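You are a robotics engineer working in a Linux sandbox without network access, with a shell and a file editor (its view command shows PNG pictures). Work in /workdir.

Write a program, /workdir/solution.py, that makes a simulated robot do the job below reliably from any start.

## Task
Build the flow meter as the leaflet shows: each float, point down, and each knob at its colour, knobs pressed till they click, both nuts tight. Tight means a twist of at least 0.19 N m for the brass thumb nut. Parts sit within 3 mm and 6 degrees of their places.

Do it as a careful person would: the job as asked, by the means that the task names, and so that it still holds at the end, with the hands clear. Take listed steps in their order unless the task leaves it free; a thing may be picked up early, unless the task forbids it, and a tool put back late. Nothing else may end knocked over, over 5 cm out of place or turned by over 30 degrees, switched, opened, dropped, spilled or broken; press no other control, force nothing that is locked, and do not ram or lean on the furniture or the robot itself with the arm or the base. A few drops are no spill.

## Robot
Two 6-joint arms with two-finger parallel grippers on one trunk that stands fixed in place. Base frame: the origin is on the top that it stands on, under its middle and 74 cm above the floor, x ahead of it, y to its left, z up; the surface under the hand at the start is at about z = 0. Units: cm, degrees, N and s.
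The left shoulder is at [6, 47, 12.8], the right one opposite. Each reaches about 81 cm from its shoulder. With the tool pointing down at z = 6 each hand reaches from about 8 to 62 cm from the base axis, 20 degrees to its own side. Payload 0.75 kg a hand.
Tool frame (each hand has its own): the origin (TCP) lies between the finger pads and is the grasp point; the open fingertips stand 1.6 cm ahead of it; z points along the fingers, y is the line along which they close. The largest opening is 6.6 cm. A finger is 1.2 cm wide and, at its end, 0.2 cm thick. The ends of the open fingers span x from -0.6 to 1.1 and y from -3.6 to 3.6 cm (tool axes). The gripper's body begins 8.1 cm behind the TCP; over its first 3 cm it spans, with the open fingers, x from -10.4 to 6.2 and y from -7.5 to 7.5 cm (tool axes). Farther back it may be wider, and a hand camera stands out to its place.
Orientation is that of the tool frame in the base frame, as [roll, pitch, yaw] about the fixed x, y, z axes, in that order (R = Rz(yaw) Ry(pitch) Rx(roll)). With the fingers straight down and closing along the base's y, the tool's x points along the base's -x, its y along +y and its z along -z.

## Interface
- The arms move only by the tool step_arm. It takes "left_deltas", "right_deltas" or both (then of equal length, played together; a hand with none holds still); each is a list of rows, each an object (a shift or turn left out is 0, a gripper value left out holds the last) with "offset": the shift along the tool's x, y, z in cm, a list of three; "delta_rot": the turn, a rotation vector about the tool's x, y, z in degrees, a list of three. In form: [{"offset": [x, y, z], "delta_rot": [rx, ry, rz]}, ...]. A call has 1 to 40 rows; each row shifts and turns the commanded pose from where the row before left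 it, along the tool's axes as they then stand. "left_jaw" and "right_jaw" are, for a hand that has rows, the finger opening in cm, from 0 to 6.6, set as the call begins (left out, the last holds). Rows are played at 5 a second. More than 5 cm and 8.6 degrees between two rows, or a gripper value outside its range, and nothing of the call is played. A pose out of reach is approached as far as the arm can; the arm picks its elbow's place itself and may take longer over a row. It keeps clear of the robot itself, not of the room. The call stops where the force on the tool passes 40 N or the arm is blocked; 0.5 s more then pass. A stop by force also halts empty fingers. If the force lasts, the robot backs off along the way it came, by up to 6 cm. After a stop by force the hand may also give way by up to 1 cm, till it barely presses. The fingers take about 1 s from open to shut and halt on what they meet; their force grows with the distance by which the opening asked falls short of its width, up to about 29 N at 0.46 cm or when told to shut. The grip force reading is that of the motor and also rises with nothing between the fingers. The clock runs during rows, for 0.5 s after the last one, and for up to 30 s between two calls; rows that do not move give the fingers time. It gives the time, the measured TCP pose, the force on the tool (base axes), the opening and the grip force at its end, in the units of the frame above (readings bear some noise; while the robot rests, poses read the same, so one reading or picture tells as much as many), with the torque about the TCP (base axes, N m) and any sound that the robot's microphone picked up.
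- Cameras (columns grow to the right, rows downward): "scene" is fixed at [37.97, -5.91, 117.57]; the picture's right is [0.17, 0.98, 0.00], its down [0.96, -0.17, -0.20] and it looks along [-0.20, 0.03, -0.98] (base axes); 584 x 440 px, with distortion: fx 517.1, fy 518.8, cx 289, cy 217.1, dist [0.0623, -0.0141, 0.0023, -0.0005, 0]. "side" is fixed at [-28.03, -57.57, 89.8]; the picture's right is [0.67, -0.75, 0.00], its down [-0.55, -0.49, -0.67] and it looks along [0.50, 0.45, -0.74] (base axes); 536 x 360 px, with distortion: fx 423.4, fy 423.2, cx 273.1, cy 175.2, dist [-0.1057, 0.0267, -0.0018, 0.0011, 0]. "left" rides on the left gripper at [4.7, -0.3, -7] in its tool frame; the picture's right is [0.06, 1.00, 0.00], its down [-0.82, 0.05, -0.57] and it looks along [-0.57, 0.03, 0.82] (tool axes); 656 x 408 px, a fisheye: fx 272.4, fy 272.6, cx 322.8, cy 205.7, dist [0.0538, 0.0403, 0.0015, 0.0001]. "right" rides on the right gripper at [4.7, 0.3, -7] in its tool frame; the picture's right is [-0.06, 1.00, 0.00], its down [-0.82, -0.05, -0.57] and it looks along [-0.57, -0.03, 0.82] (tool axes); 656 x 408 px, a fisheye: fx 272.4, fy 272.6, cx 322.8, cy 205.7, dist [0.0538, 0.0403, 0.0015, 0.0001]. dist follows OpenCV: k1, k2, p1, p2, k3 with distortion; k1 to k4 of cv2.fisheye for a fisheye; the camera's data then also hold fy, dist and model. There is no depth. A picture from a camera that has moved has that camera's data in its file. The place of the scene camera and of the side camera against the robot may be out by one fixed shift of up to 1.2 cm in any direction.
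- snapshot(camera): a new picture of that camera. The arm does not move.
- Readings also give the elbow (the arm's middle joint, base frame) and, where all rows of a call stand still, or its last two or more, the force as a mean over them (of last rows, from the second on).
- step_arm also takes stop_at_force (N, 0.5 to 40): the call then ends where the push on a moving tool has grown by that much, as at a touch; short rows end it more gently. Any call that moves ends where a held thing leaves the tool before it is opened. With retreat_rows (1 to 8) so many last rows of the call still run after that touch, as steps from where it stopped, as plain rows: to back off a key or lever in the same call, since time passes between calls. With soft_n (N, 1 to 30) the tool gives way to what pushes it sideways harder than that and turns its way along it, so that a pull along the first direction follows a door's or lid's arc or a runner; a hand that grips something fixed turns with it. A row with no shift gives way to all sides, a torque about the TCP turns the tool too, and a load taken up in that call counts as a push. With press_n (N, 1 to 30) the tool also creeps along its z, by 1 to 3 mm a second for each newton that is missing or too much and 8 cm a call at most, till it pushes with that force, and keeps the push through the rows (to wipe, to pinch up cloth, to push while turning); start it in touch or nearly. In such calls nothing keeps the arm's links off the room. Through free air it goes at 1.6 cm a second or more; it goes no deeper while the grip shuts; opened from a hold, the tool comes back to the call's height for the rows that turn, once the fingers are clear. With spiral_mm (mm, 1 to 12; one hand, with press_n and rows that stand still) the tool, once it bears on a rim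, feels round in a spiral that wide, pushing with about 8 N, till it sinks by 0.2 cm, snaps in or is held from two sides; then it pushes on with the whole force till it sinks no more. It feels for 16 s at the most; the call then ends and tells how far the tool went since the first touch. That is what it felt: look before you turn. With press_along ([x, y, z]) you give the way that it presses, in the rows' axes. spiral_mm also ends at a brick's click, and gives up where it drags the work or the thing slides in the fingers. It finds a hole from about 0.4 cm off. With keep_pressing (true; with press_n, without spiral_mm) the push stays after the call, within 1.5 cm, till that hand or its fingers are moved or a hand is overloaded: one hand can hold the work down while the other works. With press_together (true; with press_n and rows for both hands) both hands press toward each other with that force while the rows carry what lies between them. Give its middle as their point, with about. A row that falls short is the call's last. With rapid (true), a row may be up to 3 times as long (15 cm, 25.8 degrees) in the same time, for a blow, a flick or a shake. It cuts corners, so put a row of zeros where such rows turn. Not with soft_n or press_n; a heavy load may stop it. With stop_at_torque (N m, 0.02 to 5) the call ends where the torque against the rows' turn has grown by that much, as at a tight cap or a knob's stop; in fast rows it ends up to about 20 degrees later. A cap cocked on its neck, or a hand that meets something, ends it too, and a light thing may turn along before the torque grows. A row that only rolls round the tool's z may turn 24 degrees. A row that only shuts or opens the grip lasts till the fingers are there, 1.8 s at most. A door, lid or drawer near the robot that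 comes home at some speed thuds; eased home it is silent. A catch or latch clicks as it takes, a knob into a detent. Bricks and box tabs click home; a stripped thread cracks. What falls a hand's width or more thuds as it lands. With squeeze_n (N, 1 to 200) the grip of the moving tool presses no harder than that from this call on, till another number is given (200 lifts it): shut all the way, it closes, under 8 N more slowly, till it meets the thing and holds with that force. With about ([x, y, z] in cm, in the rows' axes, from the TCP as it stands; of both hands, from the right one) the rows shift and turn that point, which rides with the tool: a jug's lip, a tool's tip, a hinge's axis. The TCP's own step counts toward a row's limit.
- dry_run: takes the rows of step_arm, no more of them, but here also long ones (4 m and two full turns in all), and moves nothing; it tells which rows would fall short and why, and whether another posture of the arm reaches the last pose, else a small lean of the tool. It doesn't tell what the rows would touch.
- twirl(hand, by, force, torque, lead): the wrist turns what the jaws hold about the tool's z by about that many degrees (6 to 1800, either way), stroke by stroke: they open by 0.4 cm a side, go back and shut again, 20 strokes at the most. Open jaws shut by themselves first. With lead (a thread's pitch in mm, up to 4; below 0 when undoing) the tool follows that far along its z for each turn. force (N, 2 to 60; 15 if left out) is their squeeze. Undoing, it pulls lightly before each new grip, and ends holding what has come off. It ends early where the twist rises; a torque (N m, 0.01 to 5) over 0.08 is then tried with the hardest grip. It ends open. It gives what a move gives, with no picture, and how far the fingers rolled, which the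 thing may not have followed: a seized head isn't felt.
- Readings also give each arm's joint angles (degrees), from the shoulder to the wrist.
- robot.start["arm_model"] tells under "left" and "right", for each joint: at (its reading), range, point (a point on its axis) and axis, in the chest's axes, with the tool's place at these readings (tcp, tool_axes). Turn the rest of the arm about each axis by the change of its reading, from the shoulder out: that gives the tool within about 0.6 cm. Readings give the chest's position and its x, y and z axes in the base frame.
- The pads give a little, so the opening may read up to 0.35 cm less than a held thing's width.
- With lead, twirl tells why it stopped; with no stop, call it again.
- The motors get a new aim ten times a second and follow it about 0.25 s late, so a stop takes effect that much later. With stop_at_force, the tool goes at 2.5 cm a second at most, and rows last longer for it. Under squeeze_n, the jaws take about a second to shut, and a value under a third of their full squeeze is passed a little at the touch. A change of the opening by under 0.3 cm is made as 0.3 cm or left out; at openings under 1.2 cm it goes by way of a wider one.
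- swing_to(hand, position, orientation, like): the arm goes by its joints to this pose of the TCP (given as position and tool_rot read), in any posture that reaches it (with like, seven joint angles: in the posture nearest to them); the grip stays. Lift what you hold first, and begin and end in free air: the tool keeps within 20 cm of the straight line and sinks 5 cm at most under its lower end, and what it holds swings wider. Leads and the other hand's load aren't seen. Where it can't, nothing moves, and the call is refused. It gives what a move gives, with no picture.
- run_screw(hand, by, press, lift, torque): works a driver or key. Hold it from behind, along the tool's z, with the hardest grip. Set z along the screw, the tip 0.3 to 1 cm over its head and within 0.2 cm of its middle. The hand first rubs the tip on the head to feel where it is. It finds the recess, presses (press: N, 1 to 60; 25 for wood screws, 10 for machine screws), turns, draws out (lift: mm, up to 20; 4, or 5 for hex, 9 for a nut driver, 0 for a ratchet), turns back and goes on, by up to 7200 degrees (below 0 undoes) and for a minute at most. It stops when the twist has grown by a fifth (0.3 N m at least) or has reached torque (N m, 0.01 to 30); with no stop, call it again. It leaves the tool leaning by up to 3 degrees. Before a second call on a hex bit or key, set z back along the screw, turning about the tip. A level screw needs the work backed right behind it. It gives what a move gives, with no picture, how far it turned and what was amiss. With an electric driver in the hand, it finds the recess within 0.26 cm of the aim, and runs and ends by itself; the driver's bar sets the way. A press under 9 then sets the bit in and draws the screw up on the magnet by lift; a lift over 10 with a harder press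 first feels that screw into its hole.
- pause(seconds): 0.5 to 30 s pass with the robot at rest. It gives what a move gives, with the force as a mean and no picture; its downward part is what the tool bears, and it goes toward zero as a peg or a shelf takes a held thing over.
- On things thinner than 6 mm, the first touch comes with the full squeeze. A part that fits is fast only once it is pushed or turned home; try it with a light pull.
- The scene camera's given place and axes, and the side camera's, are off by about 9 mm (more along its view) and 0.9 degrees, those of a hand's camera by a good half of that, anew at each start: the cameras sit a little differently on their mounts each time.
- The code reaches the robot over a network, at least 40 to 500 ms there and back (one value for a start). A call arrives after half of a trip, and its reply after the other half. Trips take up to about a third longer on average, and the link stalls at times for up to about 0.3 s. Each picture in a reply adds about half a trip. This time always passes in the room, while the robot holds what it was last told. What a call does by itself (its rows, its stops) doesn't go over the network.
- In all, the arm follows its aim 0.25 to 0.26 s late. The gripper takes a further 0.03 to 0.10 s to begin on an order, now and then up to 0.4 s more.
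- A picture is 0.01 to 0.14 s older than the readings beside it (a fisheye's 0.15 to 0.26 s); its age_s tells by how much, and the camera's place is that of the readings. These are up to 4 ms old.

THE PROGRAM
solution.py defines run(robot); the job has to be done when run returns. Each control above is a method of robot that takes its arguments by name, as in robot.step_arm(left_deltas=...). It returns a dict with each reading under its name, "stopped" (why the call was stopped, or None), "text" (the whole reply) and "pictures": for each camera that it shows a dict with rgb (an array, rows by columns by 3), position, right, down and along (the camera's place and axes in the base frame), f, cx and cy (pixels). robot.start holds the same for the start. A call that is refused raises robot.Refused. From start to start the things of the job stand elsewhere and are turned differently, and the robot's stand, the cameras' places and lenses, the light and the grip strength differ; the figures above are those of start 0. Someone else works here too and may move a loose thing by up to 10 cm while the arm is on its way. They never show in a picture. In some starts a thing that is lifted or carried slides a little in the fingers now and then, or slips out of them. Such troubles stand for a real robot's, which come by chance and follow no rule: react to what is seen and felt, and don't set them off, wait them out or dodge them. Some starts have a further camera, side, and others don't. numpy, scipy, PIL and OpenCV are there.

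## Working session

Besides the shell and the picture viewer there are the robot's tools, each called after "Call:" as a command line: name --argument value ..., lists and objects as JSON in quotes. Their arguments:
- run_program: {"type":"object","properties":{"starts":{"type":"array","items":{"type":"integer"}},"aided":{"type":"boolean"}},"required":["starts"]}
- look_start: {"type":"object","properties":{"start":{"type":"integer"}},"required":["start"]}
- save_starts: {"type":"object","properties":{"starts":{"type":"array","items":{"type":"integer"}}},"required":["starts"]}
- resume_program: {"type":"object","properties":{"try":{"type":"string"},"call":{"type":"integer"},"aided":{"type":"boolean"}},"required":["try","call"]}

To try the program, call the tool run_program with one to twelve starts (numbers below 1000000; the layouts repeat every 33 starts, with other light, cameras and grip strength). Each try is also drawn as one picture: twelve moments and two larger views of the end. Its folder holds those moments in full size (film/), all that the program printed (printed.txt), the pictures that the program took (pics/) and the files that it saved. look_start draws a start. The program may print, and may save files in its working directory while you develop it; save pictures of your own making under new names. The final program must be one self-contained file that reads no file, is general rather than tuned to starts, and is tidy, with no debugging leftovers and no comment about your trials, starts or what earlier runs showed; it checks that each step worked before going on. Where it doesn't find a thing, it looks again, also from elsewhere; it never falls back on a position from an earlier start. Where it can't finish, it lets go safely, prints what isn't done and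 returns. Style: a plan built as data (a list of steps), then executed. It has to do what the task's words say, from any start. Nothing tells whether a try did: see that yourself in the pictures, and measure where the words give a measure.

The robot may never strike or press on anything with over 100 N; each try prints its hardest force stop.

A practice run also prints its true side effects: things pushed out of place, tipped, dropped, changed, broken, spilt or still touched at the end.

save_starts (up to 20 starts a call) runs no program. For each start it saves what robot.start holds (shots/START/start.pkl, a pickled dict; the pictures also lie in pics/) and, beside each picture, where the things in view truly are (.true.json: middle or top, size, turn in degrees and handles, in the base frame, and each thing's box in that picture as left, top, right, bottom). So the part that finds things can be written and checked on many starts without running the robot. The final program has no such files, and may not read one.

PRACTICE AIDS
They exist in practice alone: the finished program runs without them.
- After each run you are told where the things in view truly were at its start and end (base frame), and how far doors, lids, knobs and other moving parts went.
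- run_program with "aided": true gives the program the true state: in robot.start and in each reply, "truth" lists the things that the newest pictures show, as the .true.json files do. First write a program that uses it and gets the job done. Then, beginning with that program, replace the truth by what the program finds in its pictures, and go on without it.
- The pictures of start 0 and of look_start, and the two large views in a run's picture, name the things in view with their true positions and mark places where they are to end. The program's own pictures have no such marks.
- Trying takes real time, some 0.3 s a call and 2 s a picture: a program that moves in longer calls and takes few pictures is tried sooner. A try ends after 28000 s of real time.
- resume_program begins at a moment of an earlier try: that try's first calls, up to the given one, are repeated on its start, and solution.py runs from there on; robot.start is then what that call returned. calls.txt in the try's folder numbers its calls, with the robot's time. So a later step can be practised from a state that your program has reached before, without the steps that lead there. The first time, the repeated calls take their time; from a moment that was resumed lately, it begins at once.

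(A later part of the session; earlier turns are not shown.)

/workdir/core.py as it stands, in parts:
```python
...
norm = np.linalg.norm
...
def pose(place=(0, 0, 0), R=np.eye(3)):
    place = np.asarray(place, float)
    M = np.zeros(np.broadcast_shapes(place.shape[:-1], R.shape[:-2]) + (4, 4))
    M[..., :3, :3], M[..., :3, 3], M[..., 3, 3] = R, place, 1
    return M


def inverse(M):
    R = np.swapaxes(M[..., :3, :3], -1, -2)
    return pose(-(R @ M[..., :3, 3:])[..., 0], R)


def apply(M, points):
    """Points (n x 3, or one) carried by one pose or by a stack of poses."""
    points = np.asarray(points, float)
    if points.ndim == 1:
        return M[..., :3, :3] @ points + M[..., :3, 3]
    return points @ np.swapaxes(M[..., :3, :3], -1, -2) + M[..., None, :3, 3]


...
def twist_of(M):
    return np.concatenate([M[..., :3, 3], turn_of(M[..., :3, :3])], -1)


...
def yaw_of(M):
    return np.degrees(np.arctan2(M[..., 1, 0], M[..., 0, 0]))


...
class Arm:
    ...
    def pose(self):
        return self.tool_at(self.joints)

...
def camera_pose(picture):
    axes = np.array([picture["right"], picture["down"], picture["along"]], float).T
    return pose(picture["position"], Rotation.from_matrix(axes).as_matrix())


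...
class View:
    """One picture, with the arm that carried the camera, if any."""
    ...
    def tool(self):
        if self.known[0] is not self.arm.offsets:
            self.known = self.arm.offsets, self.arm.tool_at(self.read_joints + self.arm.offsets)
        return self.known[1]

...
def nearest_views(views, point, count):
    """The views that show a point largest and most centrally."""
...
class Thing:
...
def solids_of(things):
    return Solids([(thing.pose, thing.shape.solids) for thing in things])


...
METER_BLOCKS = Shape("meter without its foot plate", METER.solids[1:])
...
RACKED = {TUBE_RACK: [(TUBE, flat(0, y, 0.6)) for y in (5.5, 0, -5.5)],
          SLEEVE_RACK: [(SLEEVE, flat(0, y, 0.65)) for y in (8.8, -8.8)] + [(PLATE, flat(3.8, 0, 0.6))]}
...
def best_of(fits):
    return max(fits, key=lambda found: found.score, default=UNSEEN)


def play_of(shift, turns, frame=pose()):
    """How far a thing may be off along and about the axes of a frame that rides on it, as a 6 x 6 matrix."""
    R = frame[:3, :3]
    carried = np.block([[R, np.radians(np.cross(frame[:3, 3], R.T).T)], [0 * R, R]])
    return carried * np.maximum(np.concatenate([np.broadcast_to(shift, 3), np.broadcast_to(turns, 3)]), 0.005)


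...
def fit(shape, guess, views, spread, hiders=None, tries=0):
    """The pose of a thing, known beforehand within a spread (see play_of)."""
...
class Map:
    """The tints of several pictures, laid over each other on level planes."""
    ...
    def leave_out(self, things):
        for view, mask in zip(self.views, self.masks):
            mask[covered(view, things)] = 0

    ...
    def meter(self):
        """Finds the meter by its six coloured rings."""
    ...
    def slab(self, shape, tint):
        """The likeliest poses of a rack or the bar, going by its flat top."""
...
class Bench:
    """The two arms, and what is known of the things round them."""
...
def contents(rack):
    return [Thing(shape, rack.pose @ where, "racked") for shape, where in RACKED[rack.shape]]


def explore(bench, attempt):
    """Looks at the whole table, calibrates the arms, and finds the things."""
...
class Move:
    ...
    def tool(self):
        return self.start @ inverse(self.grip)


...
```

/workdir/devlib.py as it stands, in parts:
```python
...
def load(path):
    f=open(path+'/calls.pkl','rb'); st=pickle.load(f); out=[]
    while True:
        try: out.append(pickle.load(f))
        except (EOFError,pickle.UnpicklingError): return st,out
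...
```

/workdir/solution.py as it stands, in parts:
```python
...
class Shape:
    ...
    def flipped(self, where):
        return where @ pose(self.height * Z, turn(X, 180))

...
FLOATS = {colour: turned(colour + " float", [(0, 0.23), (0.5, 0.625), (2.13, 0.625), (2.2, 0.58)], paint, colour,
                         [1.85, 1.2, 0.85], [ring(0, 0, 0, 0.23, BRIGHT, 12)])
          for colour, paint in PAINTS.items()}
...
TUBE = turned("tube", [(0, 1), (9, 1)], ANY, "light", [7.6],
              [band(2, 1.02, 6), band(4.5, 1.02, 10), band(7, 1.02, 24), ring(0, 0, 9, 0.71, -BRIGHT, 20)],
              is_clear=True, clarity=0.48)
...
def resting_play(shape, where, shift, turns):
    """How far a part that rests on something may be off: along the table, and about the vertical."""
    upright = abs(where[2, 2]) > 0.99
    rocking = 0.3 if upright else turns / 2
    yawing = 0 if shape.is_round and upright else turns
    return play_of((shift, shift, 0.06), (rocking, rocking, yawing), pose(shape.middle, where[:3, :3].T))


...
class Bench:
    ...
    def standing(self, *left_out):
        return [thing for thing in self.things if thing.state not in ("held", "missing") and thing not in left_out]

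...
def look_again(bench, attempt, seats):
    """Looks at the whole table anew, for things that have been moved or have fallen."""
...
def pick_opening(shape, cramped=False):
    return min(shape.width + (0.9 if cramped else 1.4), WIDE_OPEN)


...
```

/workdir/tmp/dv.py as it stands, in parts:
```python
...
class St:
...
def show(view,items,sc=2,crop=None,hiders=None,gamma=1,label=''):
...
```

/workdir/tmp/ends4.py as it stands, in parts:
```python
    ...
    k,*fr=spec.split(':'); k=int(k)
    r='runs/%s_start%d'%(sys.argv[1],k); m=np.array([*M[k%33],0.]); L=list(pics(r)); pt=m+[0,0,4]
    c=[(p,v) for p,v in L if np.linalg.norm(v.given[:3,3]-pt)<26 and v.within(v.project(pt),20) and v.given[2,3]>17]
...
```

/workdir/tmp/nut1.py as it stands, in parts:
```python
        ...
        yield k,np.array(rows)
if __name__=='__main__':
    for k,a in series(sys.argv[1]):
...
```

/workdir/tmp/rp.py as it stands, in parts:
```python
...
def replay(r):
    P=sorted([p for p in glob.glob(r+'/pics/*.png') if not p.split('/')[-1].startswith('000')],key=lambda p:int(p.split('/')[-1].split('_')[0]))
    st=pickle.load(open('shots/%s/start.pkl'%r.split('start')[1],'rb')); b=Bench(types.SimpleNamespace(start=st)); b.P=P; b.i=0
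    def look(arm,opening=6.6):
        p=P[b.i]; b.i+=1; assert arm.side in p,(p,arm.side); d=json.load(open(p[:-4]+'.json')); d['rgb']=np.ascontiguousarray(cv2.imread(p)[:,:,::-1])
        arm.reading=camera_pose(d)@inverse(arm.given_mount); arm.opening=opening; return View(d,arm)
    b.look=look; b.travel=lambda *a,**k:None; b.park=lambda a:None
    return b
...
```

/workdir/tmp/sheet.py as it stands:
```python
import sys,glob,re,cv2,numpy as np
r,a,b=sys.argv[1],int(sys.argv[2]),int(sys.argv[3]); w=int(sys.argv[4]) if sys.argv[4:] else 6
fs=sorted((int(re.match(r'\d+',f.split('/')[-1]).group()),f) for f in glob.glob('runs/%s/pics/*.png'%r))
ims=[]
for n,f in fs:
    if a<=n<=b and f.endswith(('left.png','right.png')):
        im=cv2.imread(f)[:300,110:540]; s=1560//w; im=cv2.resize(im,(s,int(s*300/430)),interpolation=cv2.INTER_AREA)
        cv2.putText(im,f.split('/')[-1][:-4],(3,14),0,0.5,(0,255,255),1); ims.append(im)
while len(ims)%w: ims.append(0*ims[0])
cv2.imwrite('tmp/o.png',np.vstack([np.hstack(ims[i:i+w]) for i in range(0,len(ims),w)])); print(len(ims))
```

```bash
cd /workdir && cat > tmp/rf.py <<'E'
# offline replay of the surveys of a final-build run (needs shots/START/start.pkl)
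from dv import *
import glob,json,re,os
def replay(r):
    k=r.split('start')[1]; st=pickle.load(open('shots/%s/start.pkl'%k,'rb')); b=Bench(St(st)); A={a.side:a for a in b.arms}
    V=[]
    for n,p in sorted((int(re.match(r'\d+',f.split('/')[-1]).group()),f) for f in glob.glob('runs/%s/pics/*.png'%r)):
        if n==0: continue
        a=A[p.split('_')[-1][:-4]]; d=json.load(open(p[:-4]+'.json')); d['rgb']=np.ascontiguousarray(cv2.imread(p)[:,:,::-1])
        a.reading=camera_pose(d)@inverse(a.given_mount); a.opening=6.6; v=View(d,a); v.call=n; V.append(v)
    it=iter(V); b.look=lambda arm:next(it); b.travel=lambda *a,**k:None; b.park=lambda a:None
    hs=np.array([v.tool[2,3] for v in V]); again=[]
    for i in range(32,len(V)-19):
        if all(v.arm.side=='left' for v in V[i:i+10]) and all(v.arm.side=='right' for v in V[i+10:i+20]) and (np.abs(hs[i:i+20]-23)<3.5).all(): again.append(V[i:i+20])
    return b,V,again
def cands(survey,shape,n=1):
    spread=play_of((0.6,0.6,0.3),(1,1,3))
    return [fit(shape,g,nearest_views(survey.views,g[:3,3],n),spread,tries=600) for g in survey.slab(shape,'light')]
def line_(f): return '(%5.1f %5.1f %4.0f s%.2f n%3.0f)'%(*f.pose[:2,3],yaw_of(f.pose),f.support,f.count)
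if __name__=='__main__':
    b,V,again=replay(sys.argv[1]); t=time.time(); explore(b,0); print(time.time()-t,len(again))
    for th in b.things: print(th.shape.name,th.state,th.pose[:3,3],round(yaw_of(th.pose)))
    for vs in again:
        s=Map(vs); s.leave_out([Thing(METER_BLOCKS,b.meter.pose),b.things[1]]); print('calls',vs[0].call)
        for sh in RACKED: print(sh.name,*map(line_,cands(s,sh)))
E
python3 tmp/rf.py 047_start413
```

```text
stock head bar loose [ 16.88 -12.99   0.8 ] tilt 0
stock red knob loose [19.7  10.83  0.9 ] tilt 0
stock yellow knob loose [23.81 31.94  0.9 ] tilt 0
stock blue knob loose [20.89 19.04  0.9 ] tilt 0
stock red float loose [28.83 26.04  2.54] tilt 0
stock yellow float loose [32.64 15.64  1.1 ] tilt 0
stock blue float loose [39.5  30.76  1.1 ] tilt 0
stock stopper loose [ 42.49 -36.04   2.3 ] tilt 0
stock stopper loose [38.92 -0.6   2.3 ] tilt 0
stock stopper loose [ 42.02 -16.37   2.3 ] tilt 0
stock nut loose [ 22.17 -32.66   0.7 ] tilt 0
stock nut loose [ 47.8  -31.56   0.7 ] tilt 0
18.768837451934814 3
meter fixed [30.9   0.11  0.04] 0
leaflet fixed [50.2 10.1  0. ] -9
tube rack fixed [34.62 26.1  -0.06] 0
sleeve rack fixed [ 32.54 -25.36   0.02] 3
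tube racked [34.6  31.6   0.54] 0
tube racked [34.62 26.1   0.54] 0
tube racked [34.63 20.6   0.54] 0
sleeve racked [ 32.13 -16.56   0.67] 3
sleeve racked [ 32.94 -34.15   0.67] 3
backing plate racked [ 36.33 -25.18   0.62] 3
head bar loose [ 16.88 -12.99   0.  ] 153
red knob loose [19.69 10.83  0.  ] 0
yellow knob loose [23.81 31.95  0.  ] 0
blue knob loose [20.89 19.04  0.  ] 0
red float loose [28.83 26.04  1.44] 0
yellow float loose [32.64 15.64  0.  ] 0
blue float loose [39.51 30.76  0.  ] 0
stopper loose [ 42.49 -36.03   0.  ] 0
stopper loose [38.91 -0.59  0.  ] 0
stopper loose [ 42.03 -16.37   0.  ] 0
nut loose [ 22.17 -32.66   0.  ] 0
nut loose [ 47.81 -31.56   0.  ] 0
calls 205
tube rack ( 34.6  26.1    0 s0.92 n 69) ( 29.0  26.1 -180 s0.63 n 58) ( 35.4 -27.4    3 s0.41 n 36) ( 29.8 -27.7 -177 s0.42 n 43) ( 35.2 -24.2    3 s0.23 n 16) ( 29.6 -23.3 -177 s0.51 n 40)
sleeve rack ( 32.5 -25.4    3 s0.67 n 57) ( 32.5 -25.4 -177 s0.41 n 41) ( 31.8  23.9    0 s0.73 n 48) ( 31.8  23.9 -180 s0.58 n 54) ( 31.8  27.0    0 s0.46 n 41) ( 31.8  26.7 -180 s0.40 n 40)
calls 392
tube rack ( 34.6  26.1    0 s0.93 n 70) ( 29.0  26.1 -180 s0.61 n 57) ( 35.4 -27.4    3 s0.41 n 35) ( 29.8 -27.7 -177 s0.40 n 40) ( 35.3 -24.3    1 s0.25 n 17) ( 29.6 -23.3 -177 s0.51 n 41)
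sleeve rack ( 32.6 -25.4    3 s0.69 n 60) ( 32.5 -25.4 -177 s0.41 n 42) ( 31.8  23.9    0 s0.73 n 48) ( 31.8  23.9 -180 s0.56 n 52) ( 31.8  27.2    0 s0.44 n 39) ( 31.8  26.4 -180 s0.45 n 46)
calls 470
tube rack ( 34.6  26.1    0 s0.96 n 79) ( 29.0  26.1 -180 s0.64 n 66) ( 35.4 -27.5    3 s0.38 n 34) ( 29.8 -27.8 -177 s0.41 n 42) ( 35.3 -23.3    3 s0.51 n 50) ( 29.5 -23.3 -177 s0.46 n 41)
sleeve rack ( 32.5 -25.4    3 s0.68 n 61) ( 32.5 -25.4 -177 s0.45 n 46) ( 31.8  23.9    0 s0.51 n 59) ( 31.8  23.9 -180 s0.55 n 64) ( 31.8  27.2    0 s0.53 n 52) ( 31.8  26.1 -180 s0.55 n 57)
```

```bash
cd /workdir && cat > tmp/rf2.py <<'E'
from rf import *
import core
core.log=lambda *a,**k:None
def var(survey,shape,n,hid):
    spread=play_of((0.6,0.6,0.3),(1,1,3)); out=[]
    for g in survey.guesses[shape]:
        out.append(fit(shape,g,nearest_views(survey.views,g[:3,3],n),spread,solids_of(contents(Thing(shape,g))) if hid else None,600))
    return out
for k in map(int,sys.argv[1:]):
    r='%s_start%d'%('046' if k<412 else '047',k); b,V,again=replay(r); core.take_stock=lambda *a:None; explore(b,0)
    racks=b.things[2:4]
    for vs in [V[:32],*again]:
        s=Map(vs); s.leave_out([Thing(METER_BLOCKS,b.meter.pose),b.things[1]]); s.guesses={sh:s.slab(sh,'light') for sh in RACKED}; o='%d %4d'%(k,vs[0].call)
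        for rk,other in (racks,racks[::-1]):
            o+=' |'
            for n,hid in ((1,0),(1,1),(3,1)):
                F=var(s,rk.shape,n,hid); good=[f for f in F if norm(twist_of(inverse(rk.pose)@f.pose)/[.6,.6,1,5,5,4])<1]
                near=[f for f in F if not any(f is g for g in good) and norm(apply(f.pose,rk.shape.middle)-other.middle)>9]; far=[f for f in F if norm(apply(f.pose,rk.shape.middle)-other.middle)<=9]
                o+='  %.2f:%.2f/%.2f/%.2f'%(best_of(good).support,best_of(good).score,best_of(near).score,best_of(far).score)
        print(o,flush=True)
E
export OMP_NUM_THREADS=1; (python3 tmp/rf2.py 404 405 406 407 408 409 410 411 412 413 > tmp/a.txt 2>&1 &) ; timeout 570 python3 tmp/rf2.py 414 415 416 417 418 419 420 421 422 423 > tmp/b.txt 2>&1; sleep 20; cat tmp/a.txt tmp/b.txt
```

```text
404    8 |  0.94:0.86/0.62/0.33  0.94:0.86/0.61/0.33  0.92:0.88/0.63/0.39 |  0.75:0.68/0.42/0.43  0.97:0.87/0.42/0.42  0.94:0.90/0.49/0.48
404  194 |  0.93:0.85/0.61/0.32  0.93:0.85/0.59/0.31  0.92:0.89/0.65/0.43 |  0.79:0.72/0.45/0.43  0.97:0.88/0.46/0.43  0.95:0.92/0.54/0.54
405    8 |  0.98:0.90/0.66/0.37  0.98:0.89/0.64/0.39  0.97:0.94/0.65/0.38 |  0.77:0.69/0.43/0.48  0.96:0.87/0.44/0.46  0.91:0.88/0.46/0.46
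406    8 |  0.88:0.80/0.64/0.35  0.87:0.78/0.60/0.37  0.85:0.82/0.64/0.41 |  0.77:0.70/0.46/0.47  0.96:0.87/0.45/0.43  0.96:0.92/0.51/0.42
407    8 |  0.94:0.86/0.59/0.32  0.97:0.89/0.56/0.34  0.96:0.93/0.61/0.40 |  0.83:0.76/0.50/0.42  0.98:0.89/0.49/0.41  0.93:0.90/0.52/0.43
408   10 |  0.96:0.89/0.57/0.33  0.98:0.89/0.54/0.29  0.95:0.92/0.61/0.40 |  0.80:0.73/0.46/0.47  0.98:0.89/0.46/0.43  0.91:0.88/0.52/0.49
409   10 |  0.87:0.79/0.62/0.40  0.86:0.77/0.60/0.42  0.89:0.85/0.61/0.36 |  0.70:0.62/0.35/0.43  0.96:0.84/0.36/0.43  0.94:0.91/0.45/0.46
410    9 |  0.87:0.80/0.60/0.32  0.87:0.79/0.58/0.34  0.86:0.84/0.61/0.39 |  0.74:0.67/0.40/0.52  0.93:0.84/0.40/0.45  0.94:0.91/0.48/0.46
411    9 |  0.92:0.85/0.58/0.33  0.96:0.87/0.56/0.35  0.96:0.92/0.64/0.39 |  0.80:0.72/0.45/0.40  0.97:0.88/0.45/0.39  0.95:0.92/0.49/0.42
411  193 |  0.95:0.87/0.61/0.31  0.96:0.88/0.58/0.33  0.95:0.91/0.66/0.42 |  0.77:0.70/0.44/0.43  0.97:0.88/0.44/0.42  0.95:0.91/0.55/0.46
412    9 |  0.94:0.86/0.56/0.38  0.96:0.88/0.54/0.40  0.96:0.92/0.62/0.40 |  0.71:0.63/0.36/0.44  0.94:0.83/0.36/0.43  0.93:0.89/0.46/0.46
413    8 |  0.89:0.78/0.53/0.41  0.91:0.78/0.53/0.39  0.90:0.87/0.64/0.36 |  0.68:0.59/0.33/0.53  0.94:0.80/0.33/0.48  0.95:0.91/0.35/0.45
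413  205 |  0.92:0.81/0.53/0.41  0.93:0.80/0.53/0.38  0.92:0.87/0.60/0.42 |  0.67:0.57/0.33/0.61  0.93:0.79/0.33/0.49  0.93:0.88/0.32/0.52
413  392 |  0.93:0.81/0.52/0.41  0.94:0.80/0.52/0.38  0.90:0.86/0.59/0.41 |  0.69:0.59/0.33/0.61  0.95:0.81/0.33/0.49  0.95:0.90/0.34/0.51
413  470 |  0.96:0.85/0.56/0.43  0.96:0.84/0.50/0.40  0.92:0.89/0.59/0.42 |  0.68:0.58/0.37/0.48  0.93:0.80/0.37/0.49  0.91:0.87/0.44/0.44
414    9 |  0.97:0.90/0.52/0.28  0.98:0.89/0.52/0.26  0.96:0.92/0.58/0.36 |  0.76:0.69/0.42/0.53  0.97:0.88/0.43/0.50  0.96:0.91/0.42/0.46
415    9 |  0.88:0.80/0.58/0.32  0.91:0.82/0.56/0.29  0.92:0.88/0.64/0.41 |  0.74:0.68/0.45/0.41  0.98:0.89/0.47/0.40  0.94:0.90/0.45/0.41
416    8 |  0.93:0.85/0.59/0.35  0.93:0.85/0.57/0.34  0.91:0.88/0.61/0.32 |  0.80:0.72/0.45/0.41  0.98:0.88/0.45/0.39  0.00:0.00/0.49/0.46
417    8 |  0.86:0.78/0.63/0.38  0.85:0.77/0.61/0.45  0.80:0.77/0.64/0.31 |  0.70:0.61/0.32/0.46  0.94:0.82/0.32/0.47  0.94:0.90/0.41/0.47
417  233 |  0.83:0.75/0.65/0.37  0.83:0.74/0.63/0.38  0.76:0.73/0.65/0.34 |  0.72:0.64/0.34/0.45  0.96:0.86/0.35/0.44  0.95:0.91/0.42/0.46
417  628 |  0.99:0.80/0.63/0.33  0.96:0.71/0.61/0.30  0.88:0.83/0.64/0.36 |  0.73:0.65/0.35/0.44  0.95:0.84/0.34/0.43  0.94:0.91/0.47/0.41
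418    8 |  0.89:0.80/0.55/0.34  0.89:0.78/0.55/0.35  0.90:0.86/0.59/0.42 |  0.80:0.72/0.48/0.50  0.95:0.86/0.48/0.47  0.94:0.90/0.46/0.41
419    8 |  0.95:0.87/0.60/0.35  0.98:0.90/0.57/0.33  0.95:0.92/0.59/0.45 |  0.74:0.67/0.42/0.39  0.95:0.86/0.43/0.38  0.93:0.89/0.46/0.44
420    8 |  0.95:0.87/0.59/0.30  0.98:0.89/0.56/0.27  0.98:0.94/0.62/0.38 |  0.74:0.67/0.40/0.42  0.96:0.86/0.39/0.41  0.96:0.93/0.48/0.44
421    9 |  0.97:0.89/0.66/0.33  0.97:0.88/0.64/0.33  0.97:0.94/0.64/0.30 |  0.79:0.72/0.50/0.43  0.95:0.86/0.52/0.39  0.80:0.76/0.41/0.43
422    9 |  0.88:0.80/0.64/0.32  0.88:0.79/0.62/0.36  0.87:0.84/0.65/0.39 |  0.71:0.64/0.38/0.45  0.94:0.84/0.39/0.44  0.93:0.90/0.44/0.46
423    8 |  0.94:0.86/0.59/0.36  0.97:0.88/0.56/0.36  0.97:0.93/0.59/0.46 |  0.77:0.69/0.43/0.41  0.97:0.87/0.42/0.39  0.94:0.90/0.51/0.43
423  149 |  0.98:0.89/0.64/0.36  0.98:0.89/0.62/0.37  0.95:0.92/0.63/0.52 |  0.76:0.68/0.41/0.39  0.96:0.86/0.40/0.38  0.95:0.92/0.51/0.49
```

```bash
cd /workdir && ls runs/047_start417/pics | grep png | awk -F_ '$1>575 && $1<730' | tr '\n' ' '; python3 tmp/sheet.py 047_start417 590 628 4; cp tmp/o.png tmp/a.png; python3 tmp/sheet.py 047_start417 686 730 4;  python3 -c "
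import cv2,numpy as np
cv2.imwrite('tmp/o.png',np.vstack([cv2.imread('tmp/a.png'),cv2.imread('tmp/o.png')]))"
```

```text
577_left.png 582_left.png 586_left.png 589_left.png 592_left.png 605_left.png 609_left.png 618_left.png 628_left.png 631_left.png 636_left.png 639_left.png 642_left.png 645_left.png 648_left.png 651_left.png 654_left.png 657_left.png 662_right.png 666_right.png 670_right.png 673_right.png 676_right.png 679_right.png 682_right.png 685_right.png 688_right.png 691_right.png 696_left.png 702_left.png 706_left.png 709_left.png 712_left.png 718_left.png 722_left.png 727_left.png 8
12
```

View /workdir/tmp/o.png

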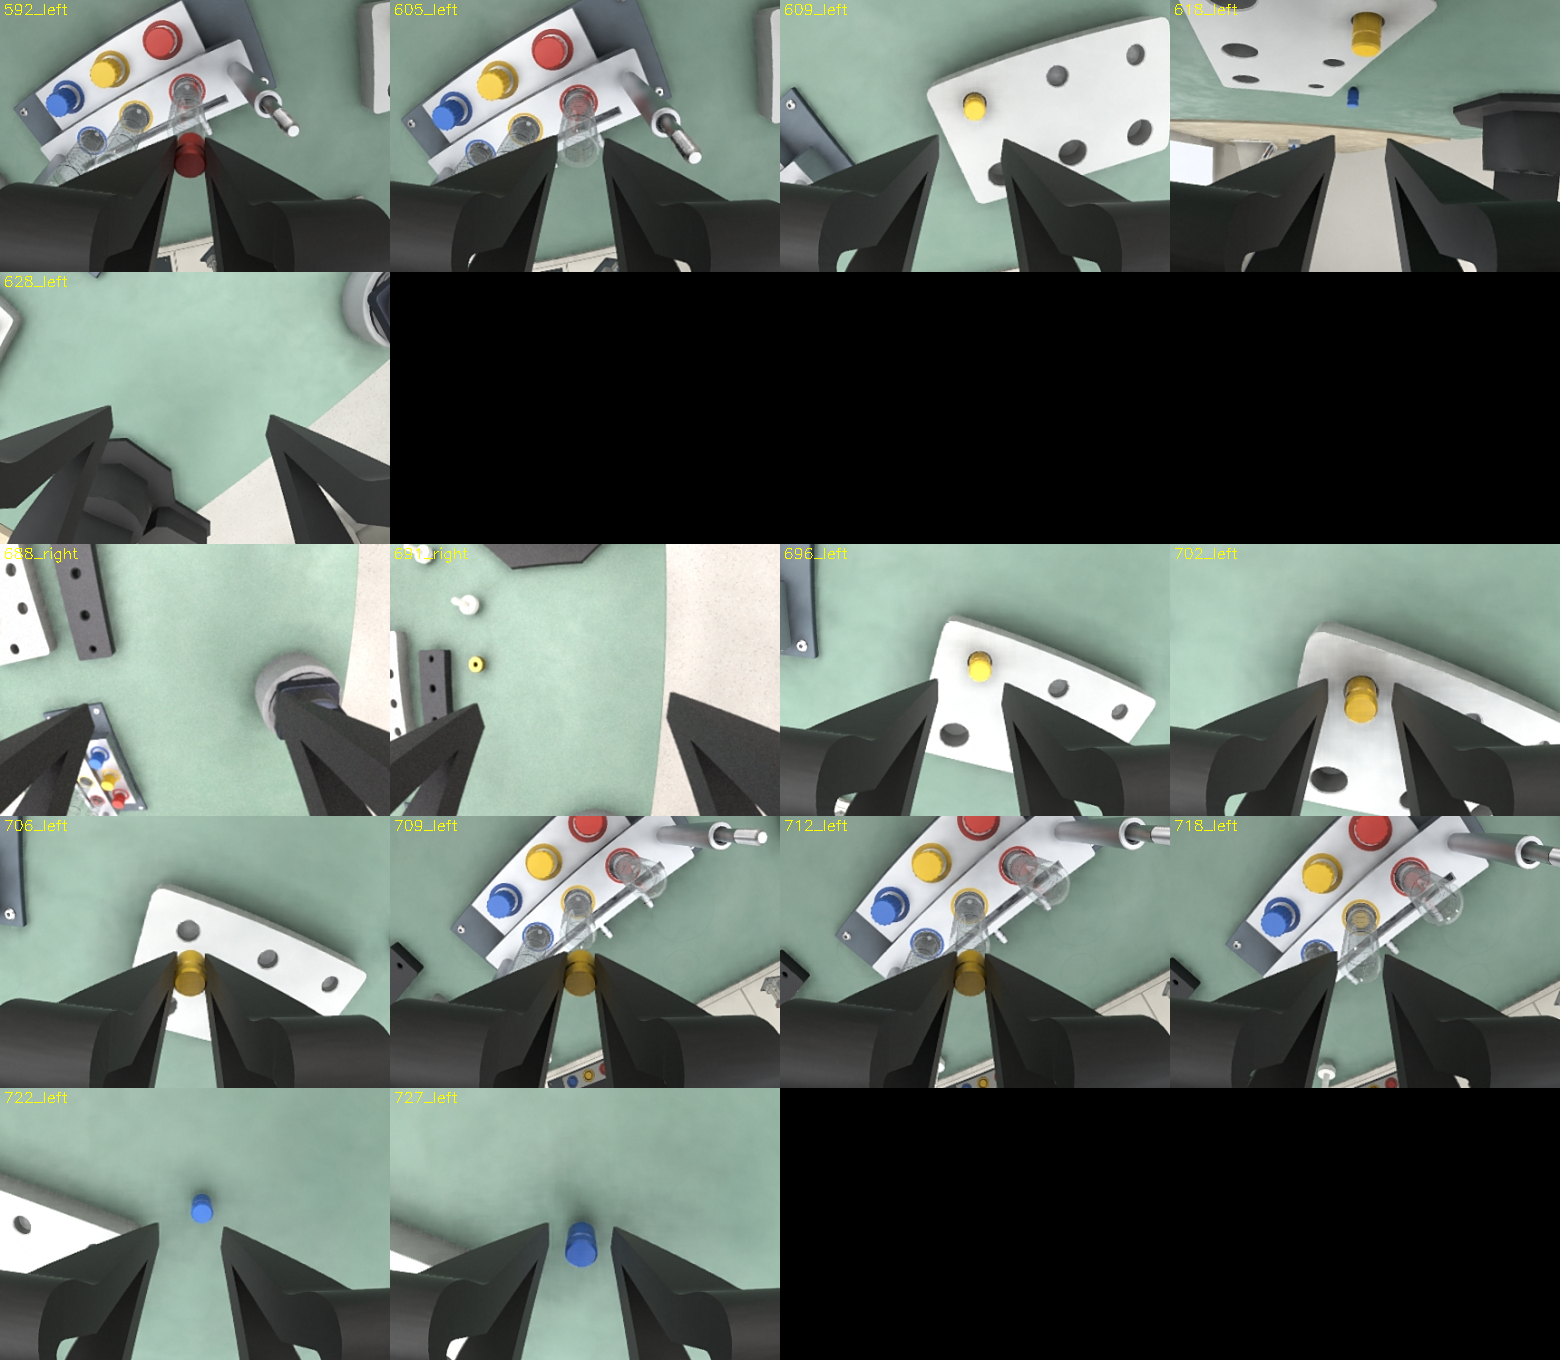

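```bash
cd /workdir && sed -n '/^class Shape/,/^def hidden/p' solution.py | sed -n 1,62p; sed -n '/^def visible_edges/,/^def sights_of/p' solution.py; cat > tmp/rf3.py <<'E'
from rf import *
b,V,again=replay('047_start417'); explore(b,0)
it=iter(again[0]); b.look=lambda arm:next(it); p=next(t for t in b.things if t.shape is FLOATS['yellow']); print(p.pose[:3,3],p.state)
look_again(b,1,[]); print(p.pose[:3,3],p.state)
ims=[]
for t in b.things:
    if t.shape is TUBE: t.state='missing'
for c in (609,696,702):
    v=next(v for v in V if v.call==c); v.opening=pick_opening(p.shape); H=solids_of(b.standing(p))
    F=[fit(p.shape,w,[v],resting_play(p.shape,w,0.3,4),H,600) for w in (p.pose,p.shape.flipped(p.pose))]
    print(c,[(f.pose[:3,3],round(f.support,2),round(f.count,1),round(f.evidence,1)) for f in F])
    ims+=[show(v,[(p.shape,f.pose)],6,(64,64),H) for f in F]
cv2.imwrite('tmp/o.png',np.vstack([np.hstack(ims[::2]),np.hstack(ims[1::2])]))
E
python3 tmp/rf3.py | grep -v ^stock
```

```text
class Shape:
    """What a thing fills, and the edges that show it.

    A part also has a paint that sets its outline off, a tint by which it is
    searched for, and holds: the points at which the pads may take it. Its
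    clarity tells how well its edges show from afar. A turned part has a
    profile of (z, radius) points; the others are blocks.
    """
    name: str
    solids: list
    edges: np.ndarray = field(default_factory=lambda: np.zeros((0, 12)))
    paint: np.ndarray = None
    tint: str = None
    holds: tuple = ()
    profile: np.ndarray = None
    is_clear: bool = False
    clarity: float = 1.0

    @property
    def height(self):
        return max(solid[2] + solid[5] for solid in self.solids)

    @property
    def width(self):
        return 2 * max(solid[3] for solid in self.solids)

    @property
    def is_round(self):
        return self.profile is not None

    @property
    def middle(self):
        return self.height / 2 * Z

    @property
    def is_reversible(self):
        """Whether it is a plain rod, of which either end may be the top."""
        return self.is_round and len(self.profile) == 2

    def flipped(self, where):
        return where @ pose(self.height * Z, turn(X, 180))

    @cached_property
    def lying(self):
        """The poses in which the part can rest on its side, with its middle over the origin."""
        z, r = self.profile.T if self.is_round else ((0, self.height), (self.width / 2,) * 2)
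        corners = np.float32([*zip(z, r), *zip(z, np.negative(r))])
        hull = cv2.convexHull(corners)[:, 0]
        poses = []
        for a, b in zip(hull, np.roll(hull, -1, 0)):
            axial, radial = unit(b - a)[::-1] * [1, -1]
            if norm(b - a) > 0.8 and radial > 0.5:
                R = turn(Y, np.degrees(np.arccos(-axial)))
                poses.append(pose(-(R @ self.middle) * [1, 1, 0] + (axial * a[0] + radial * a[1]) * Z, R))
        return poses

    def outline(self, eye):
        """The edge samples that face an eye at this point of the thing's frame."""
        edges = self.edges
        if not self.is_clear:
            edges = edges[~hidden(Solids([(pose(), self.solids)]), edges[:, :3], eye, -0.04)]
        if self.paint is None:
def visible_edges(shape, where, view, hiders=None):
    to_camera = inverse(view.camera) @ where
    edges = shape.outline(inverse(to_camera)[:3, 3])
    points = apply(to_camera, edges[:, :3])
    keep = view.within(view.pixels(points)) & (points[:, 2] > 0)
    edges, points = edges[keep], points[keep]
    if view.arm and shape is not FINGERS:
        edges = edges[~view.behind_fingers(points, 0.03)]
    if hiders is not None:
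        edges = edges[~hidden(hiders, apply(where, edges[:, :3]), view.camera[:3, 3], 0.05)]
    return edges


def edge_pixels(edges, to_camera, view):
    """The samples' pixels, and the outward normals of their edges in the picture."""
    uv, ahead, out = (view.pixels(apply(to_camera, edges[:, :3] + 0.01 * step))
                      for step in (0, edges[:, 3:6], edges[:, 6:9]))
    normal = unit(ahead - uv)[:, ::-1] * [-1, 1]
    return uv, normal * np.sign((normal * (out - uv)).sum(1))[:, None]


def contrast(inside_less_outside, paint):
    any_kind = ~paint.any(-1)
    return np.where(any_kind, 0.6 * norm(inside_less_outside, axis=-1), (inside_less_outside * paint).sum(-1))


def find_edges(view, uv, normal, paint, reach):
    """How far along each normal an edge lies, and a weight for its strength."""
    steps = np.arange(-reach - 2, reach + 2.01, 0.25)
    image = view.rgb.astype(np.float32)
    colours = sum(sample(image, (uv + k * normal[:, ::-1] * [-1, 1])[:, None] + steps[:, None] * normal[:, None],
                         cv2.INTER_CUBIC) for k in (-1, 0, 1)) / 3
    slope = contrast(-4 * ndimage.gaussian_filter1d(colours, 2.6, axis=1, order=1, mode="nearest"), paint[:, None])
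    before, here, after, steps = slope[:, :-2], slope[:, 1:-1], slope[:, 2:], steps[1:-1]
    peak = (here > before) & (here >= after) & (here > 0) & (np.abs(steps) <= reach)
    best = np.where(peak, np.sqrt(np.abs(here)) * np.exp(-0.5 * (steps / reach)**2), -1).argmax(1)
    a, b, c, found = (values[np.arange(len(uv)), best] for values in (before, here, after, peak))
    offset = steps[best] + np.where(found, 0.125 * (a - c) / np.minimum(a - 2 * b + c, -1e-9), 0)
    grain = np.sqrt(np.where(paint.any(1), (paint @ view.grain * paint).sum(1), 0.36 * view.grain.trace()))
    return offset, found * np.clip((b - 2 * grain - 0.7) / (3 * grain + 2), 0, 1)


def refine(start, sights, guess, spread, reaches):
    """Moves a pose till its edges lie on those of the pictures.

    Blur makes all edges seem a little farther in or out, which is a seventh unknown.
    """
    where, prior = start, np.diag([0, 0, 0, 0, 0, 0, 60.0])
    prior[:6, :6] = np.linalg.inv(spread @ spread.T)
    for reach in reaches:
        slopes, offsets, strengths = [], [], []
        for view, camera, edges in sights:
            to_camera = inverse(camera) @ where
            uv, normal = edge_pixels(edges, to_camera, view)
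            offset, strength = find_edges(view, uv, normal, edges[:, 9:], reach)
            moved = view.pixels(apply(to_camera, edges[:, None, :3] + 1e-3 * np.eye(3))) - uv[:, None]
            slope = 1e3 * (moved * normal[:, None]).sum(-1)
            slopes.append(np.column_stack([slope, np.radians(np.cross(edges[:, :3], slope)), np.ones(len(uv))]))
            offsets.append(offset)
            strengths.append(strength * view.within(uv))
        J, offset, strength = np.vstack(slopes), np.concatenate(offsets), np.concatenate(strengths)
        astray, step = np.append(twist_of(inverse(guess) @ where), 0), np.zeros(7)
        for width in (0.8, 0.6, 0.45, 0.4, 0.4):
            weight = strength / (1 + ((offset - J @ step) / (width * reach))**2)**2
            information = J.T @ (J * weight[:, None])
            step = np.linalg.solve(information + prior, J.T @ (weight * offset) - prior @ astray)
        where = where @ twist(step[:6])
    agreement = strength / (1 + ((offset - J @ step) / 1.2)**2)**2
    shared = np.outer(information[6, :6], information[6, :6]) / (information[6, 6] + prior[6, 6])
    return Fit(where, information[:6, :6] - shared, agreement.mean(), agreement.sum())


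def likely_poses(sights, guess, spread, tries):
    """Poses round the guess, best first, with the share of their edges that have contrast in the pictures."""
    steps = np.random.default_rng(0).normal(0, 1, (tries, 6))
    steps[0] = 0
    poses = guess @ twist(steps @ spread.T)
    scores = np.zeros(tries)
    for view, camera, edges in sights:
        edges = edges[::len(edges) // 90 + 1]
        normal = edge_pixels(edges, inverse(camera) @ guess, view)[1]
        uv = view.pixels(apply(inverse(camera) @ poses, edges[:, :3]))
        inside, outside = (sample(view.blurred, uv + side * normal).astype(np.float32) for side in (-1.8, 1.8))
        step = np.maximum(contrast(inside - outside, edges[:, 9:]), 0)
        scores += (np.tanh(step / 30) * view.within(uv)).mean(1) / len(sights)
    order = np.argsort(-scores)
    return poses[order], scores[order]


def sights_of(shape, where, views, hiders):
[33.72 34.01  1.4 ] loose
[33.72 34.07  2.3 ] loose
609 [(array([33.33, 34.28,  2.29]), np.float64(0.59), np.float64(20.6), np.float64(6.6)), (array([33.42, 34.23,  4.48]), np.float64(0.65), np.float64(30.5), np.float64(11.7))]
696 [(array([33.29, 34.15,  2.29]), np.float64(0.59), np.float64(20.6), np.float64(6.6)), (array([33.4 , 34.19,  4.48]), np.float64(0.68), np.float64(32.1), np.float64(13.3))]
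702 [(array([33.25, 34.11,  2.29]), np.float64(0.34), np.float64(12.7), np.float64(-2.1)), (array([33.43, 34.16,  4.48]), np.float64(0.39), np.float64(18.3), np.float64(-0.5))]
```

View /workdir/tmp/o.png

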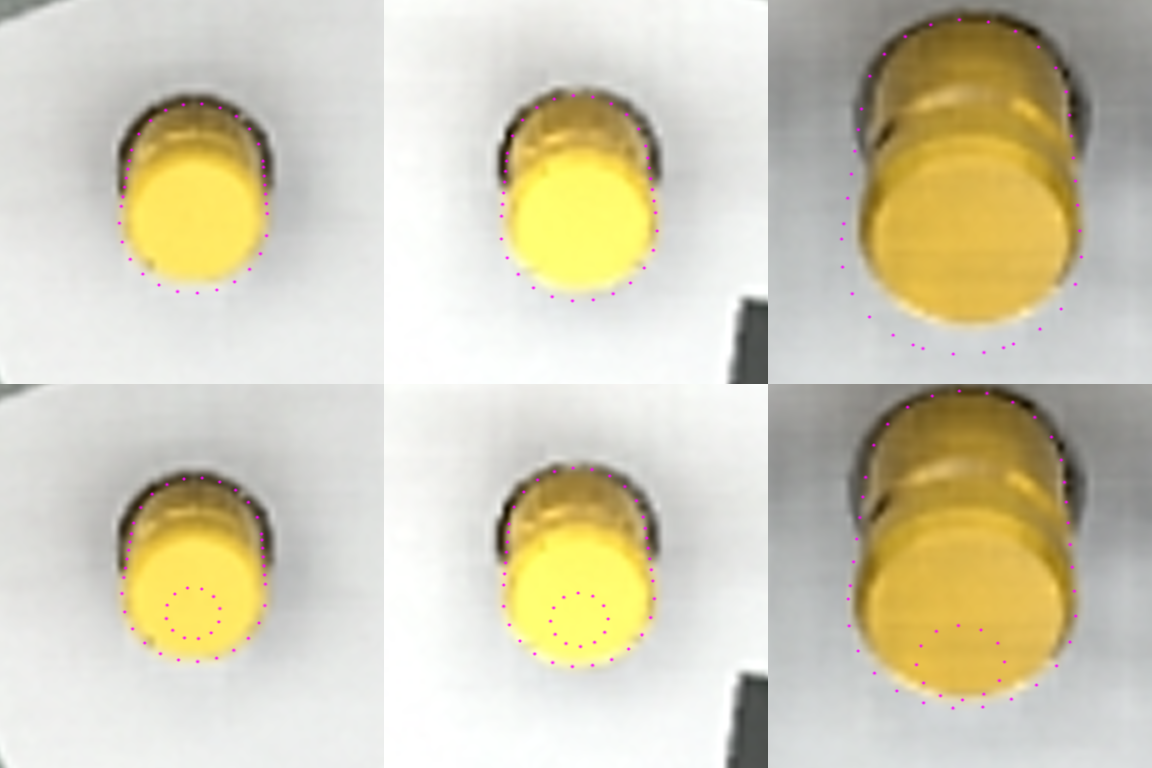

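```bash
cd /workdir && python3 tmp/sheet.py 047_start419 310 450 7; cp tmp/o.png tmp/a.png; python3 tmp/sheet.py 047_start421 515 690 7;  python3 -c "
import cv2,numpy as np
cv2.imwrite('tmp/o.png',np.vstack([cv2.imread('tmp/a.png'),cv2.imread('tmp/o.png')]))"
```

```text
28
35
```

View /workdir/tmp/o.png

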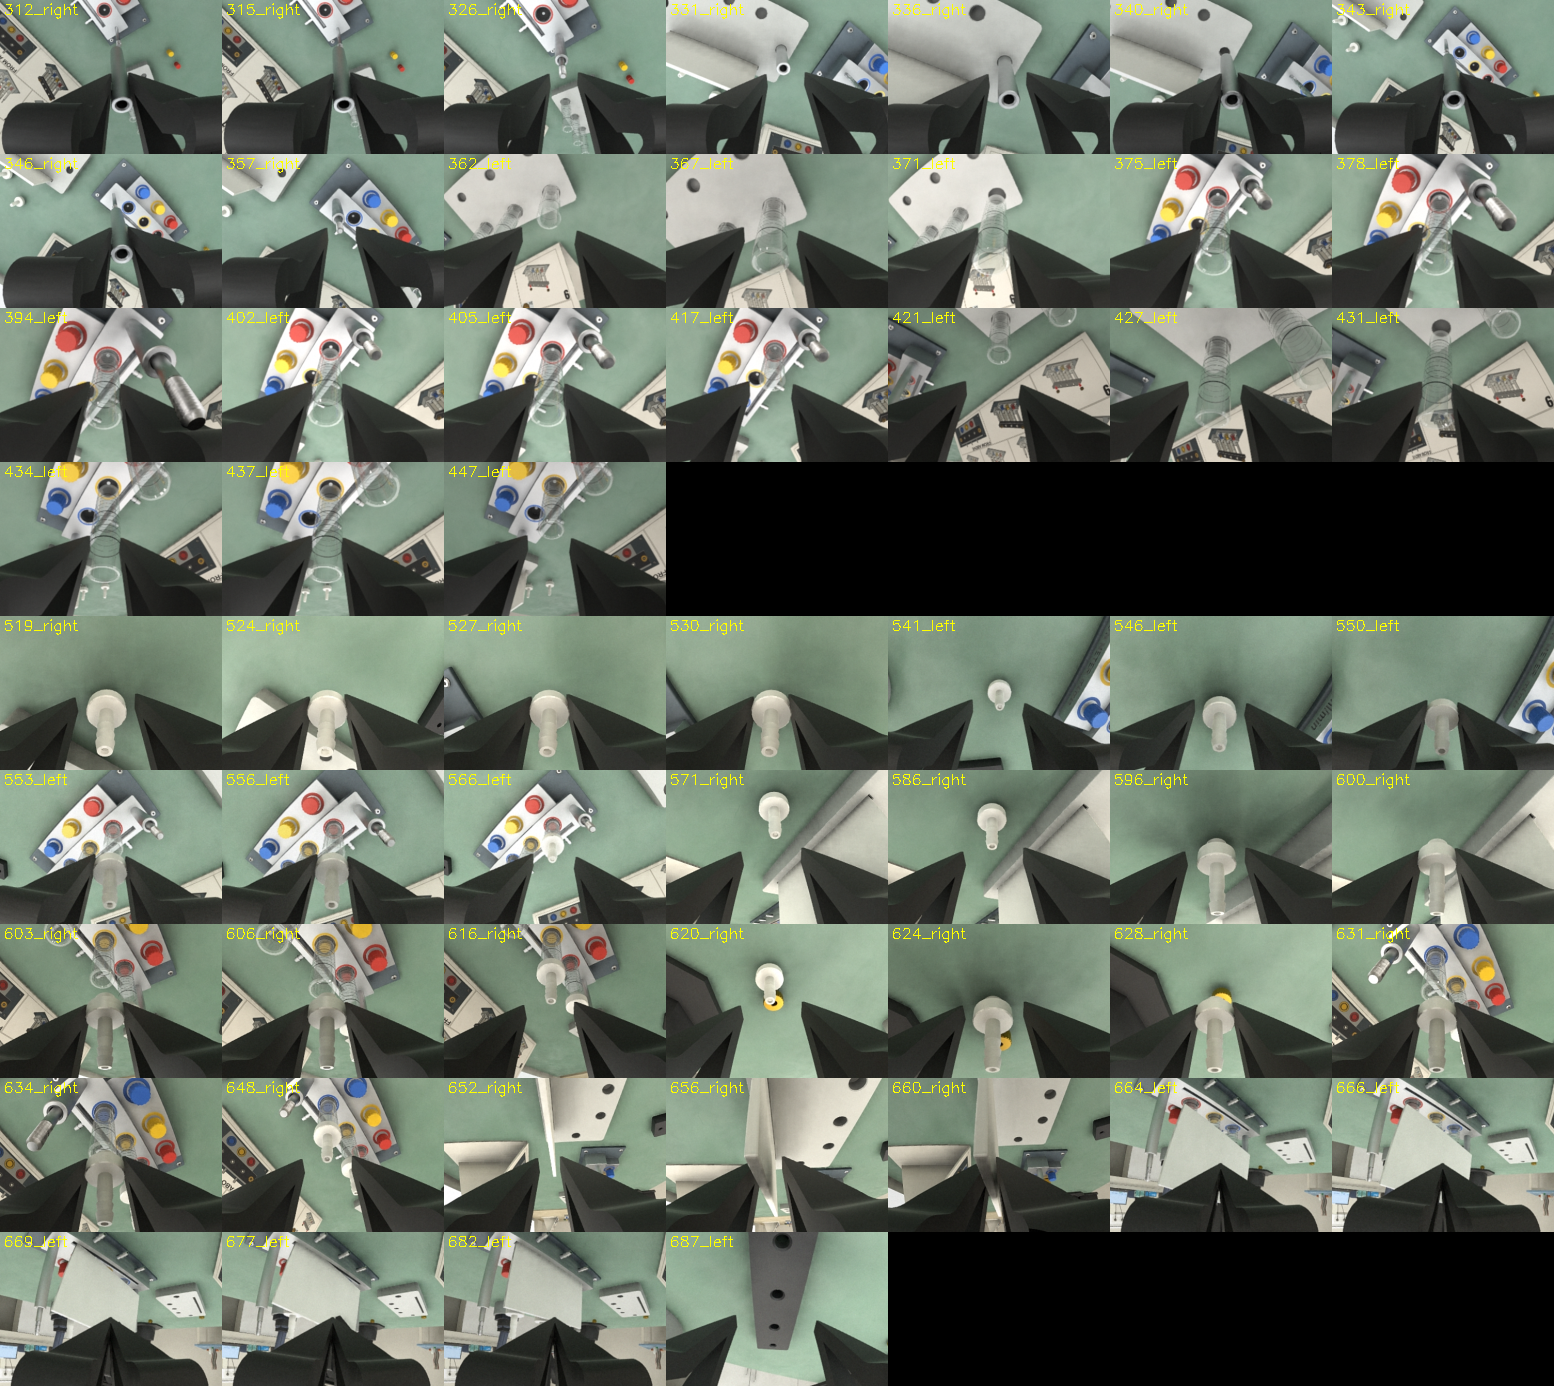

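```bash
cd /workdir && sed -n '/^class Solids/,/def distance/p' solution.py; sed -n '/^def solids_of/,/^$/p' solution.py; grep -n "nooks" src/*.py; sed -n 50,62p src/65_survey.py; sed -n 82,92p src/65_survey.py; sed -n 106,130p src/65_survey.py
```

```text
class Solids:
    """Solids at their poses, given as pairs of a pose and a list of solids."""

    def __init__(self, groups):
        listed = [(where, solid) for where, solids in groups for solid in solids]
        sizes = np.array([solid for _, solid in listed], np.float32).reshape(-1, 7)
        frames = np.array([where for where, _ in listed]).reshape(-1, 4, 4) @ pose(sizes[:, :3])
        self.into, self.half, self.corner = inverse(frames).astype(np.float32), sizes[:, 3:6], sizes[:, 6]
        extent = (np.abs(frames[:, :3, :3]) @ self.half[..., None])[..., 0]
        self.low, self.high = frames[:, :3, 3] - extent, frames[:, :3, 3] + extent

    def distance(self, points, limit):
def solids_of(things):
    return Solids([(thing.pose, thing.shape.solids) for thing in things])

src/52_finder.py:40:        self.nooks = seats + [(shape, rack.pose @ where) for rack in standing if rack.shape in RACKED
src/52_finder.py:70:        for where in (where for kind, where in self.nooks if kind is shape):


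def find_slab(survey, shape, tint):
    """A rack or the bar, or None."""
    spread = play_of((0.6, 0.6, 0.3), (1, 1, 3))
    best = best_of(fit(shape, guess, nearest_views(survey.views, guess[:3, 3], 1), spread, tries=600)
                   for guess in survey.slab(shape, tint))
    return Thing(shape, flat(*best.pose[:2, 3], 0, yaw_of(best.pose))) if best.support > 0.55 else None


def contents(rack):
    return [Thing(shape, rack.pose @ where, "racked") for shape, where in RACKED[rack.shape]]


    survey = Map(views)
    leaflet = Thing(LEAFLET, survey.leaflet())
    survey.leave_out([Thing(METER_BLOCKS, meter.pose), leaflet])
    racks = [find_slab(survey, shape, "light") for shape in RACKED]
    if None in racks:
        raise Trouble("a rack is not to be seen")
    for rack in racks:
        for view in nearest_views(views, rack.middle, 8):
            found = fit(rack.shape, rack.pose, [view], play_of(0.4, 1.5), solids_of([meter, *contents(rack)]), 400)
            if found.support > 0.65 and found.count > 25:
        bench.park(bench.other(arm))
        views += sweep(bench, arm, unlike=attempt > 1)
    survey = Map(views)
    survey.leave_out([Thing(METER_BLOCKS, bench.meter.pose), *(thing for thing in bench.things if thing.shape is LEAFLET)])
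    for rack in (thing for thing in bench.things if thing.shape in RACKED):
        found = find_slab(survey, rack.shape, "light")
        if found and norm(twist_of(inverse(rack.pose) @ found.pose) / [0.5, 0.5, 0.5, 3, 3, 3]) > 1:
            move_rack(bench, rack, found.pose)
    take_stock(bench, survey, seats)


def take_stock(bench, survey, seats):
    """Finds the parts that are not known to be in a rack or in the meter; seats pairs shapes with poses to try."""
    sought = [part for part in bench.things if part.state in ("loose", "missing")]
    for part in sought:
        part.state = "missing"
    survey.leave_out([*bench.fixed[2:], *(thing for thing in bench.standing(bench.meter) if thing.shape not in RACKED)])
    for bar in (part for part in sought if part.shape is BAR):
        found = find_slab(survey, BAR, "dark")
        if found:
            bar.pose, bar.state = found.pose, "loose"
            survey.leave_out([bar])
    racked = [thing for rack in bench.things if rack.shape in RACKED for thing in contents(rack)]
    for found in Finder(survey, [part for part in sought if part.shape is not BAR], bench.standing(), seats).find():
        part = next(part for part in sought if part.shape is found.shape and part.state == "missing")
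```

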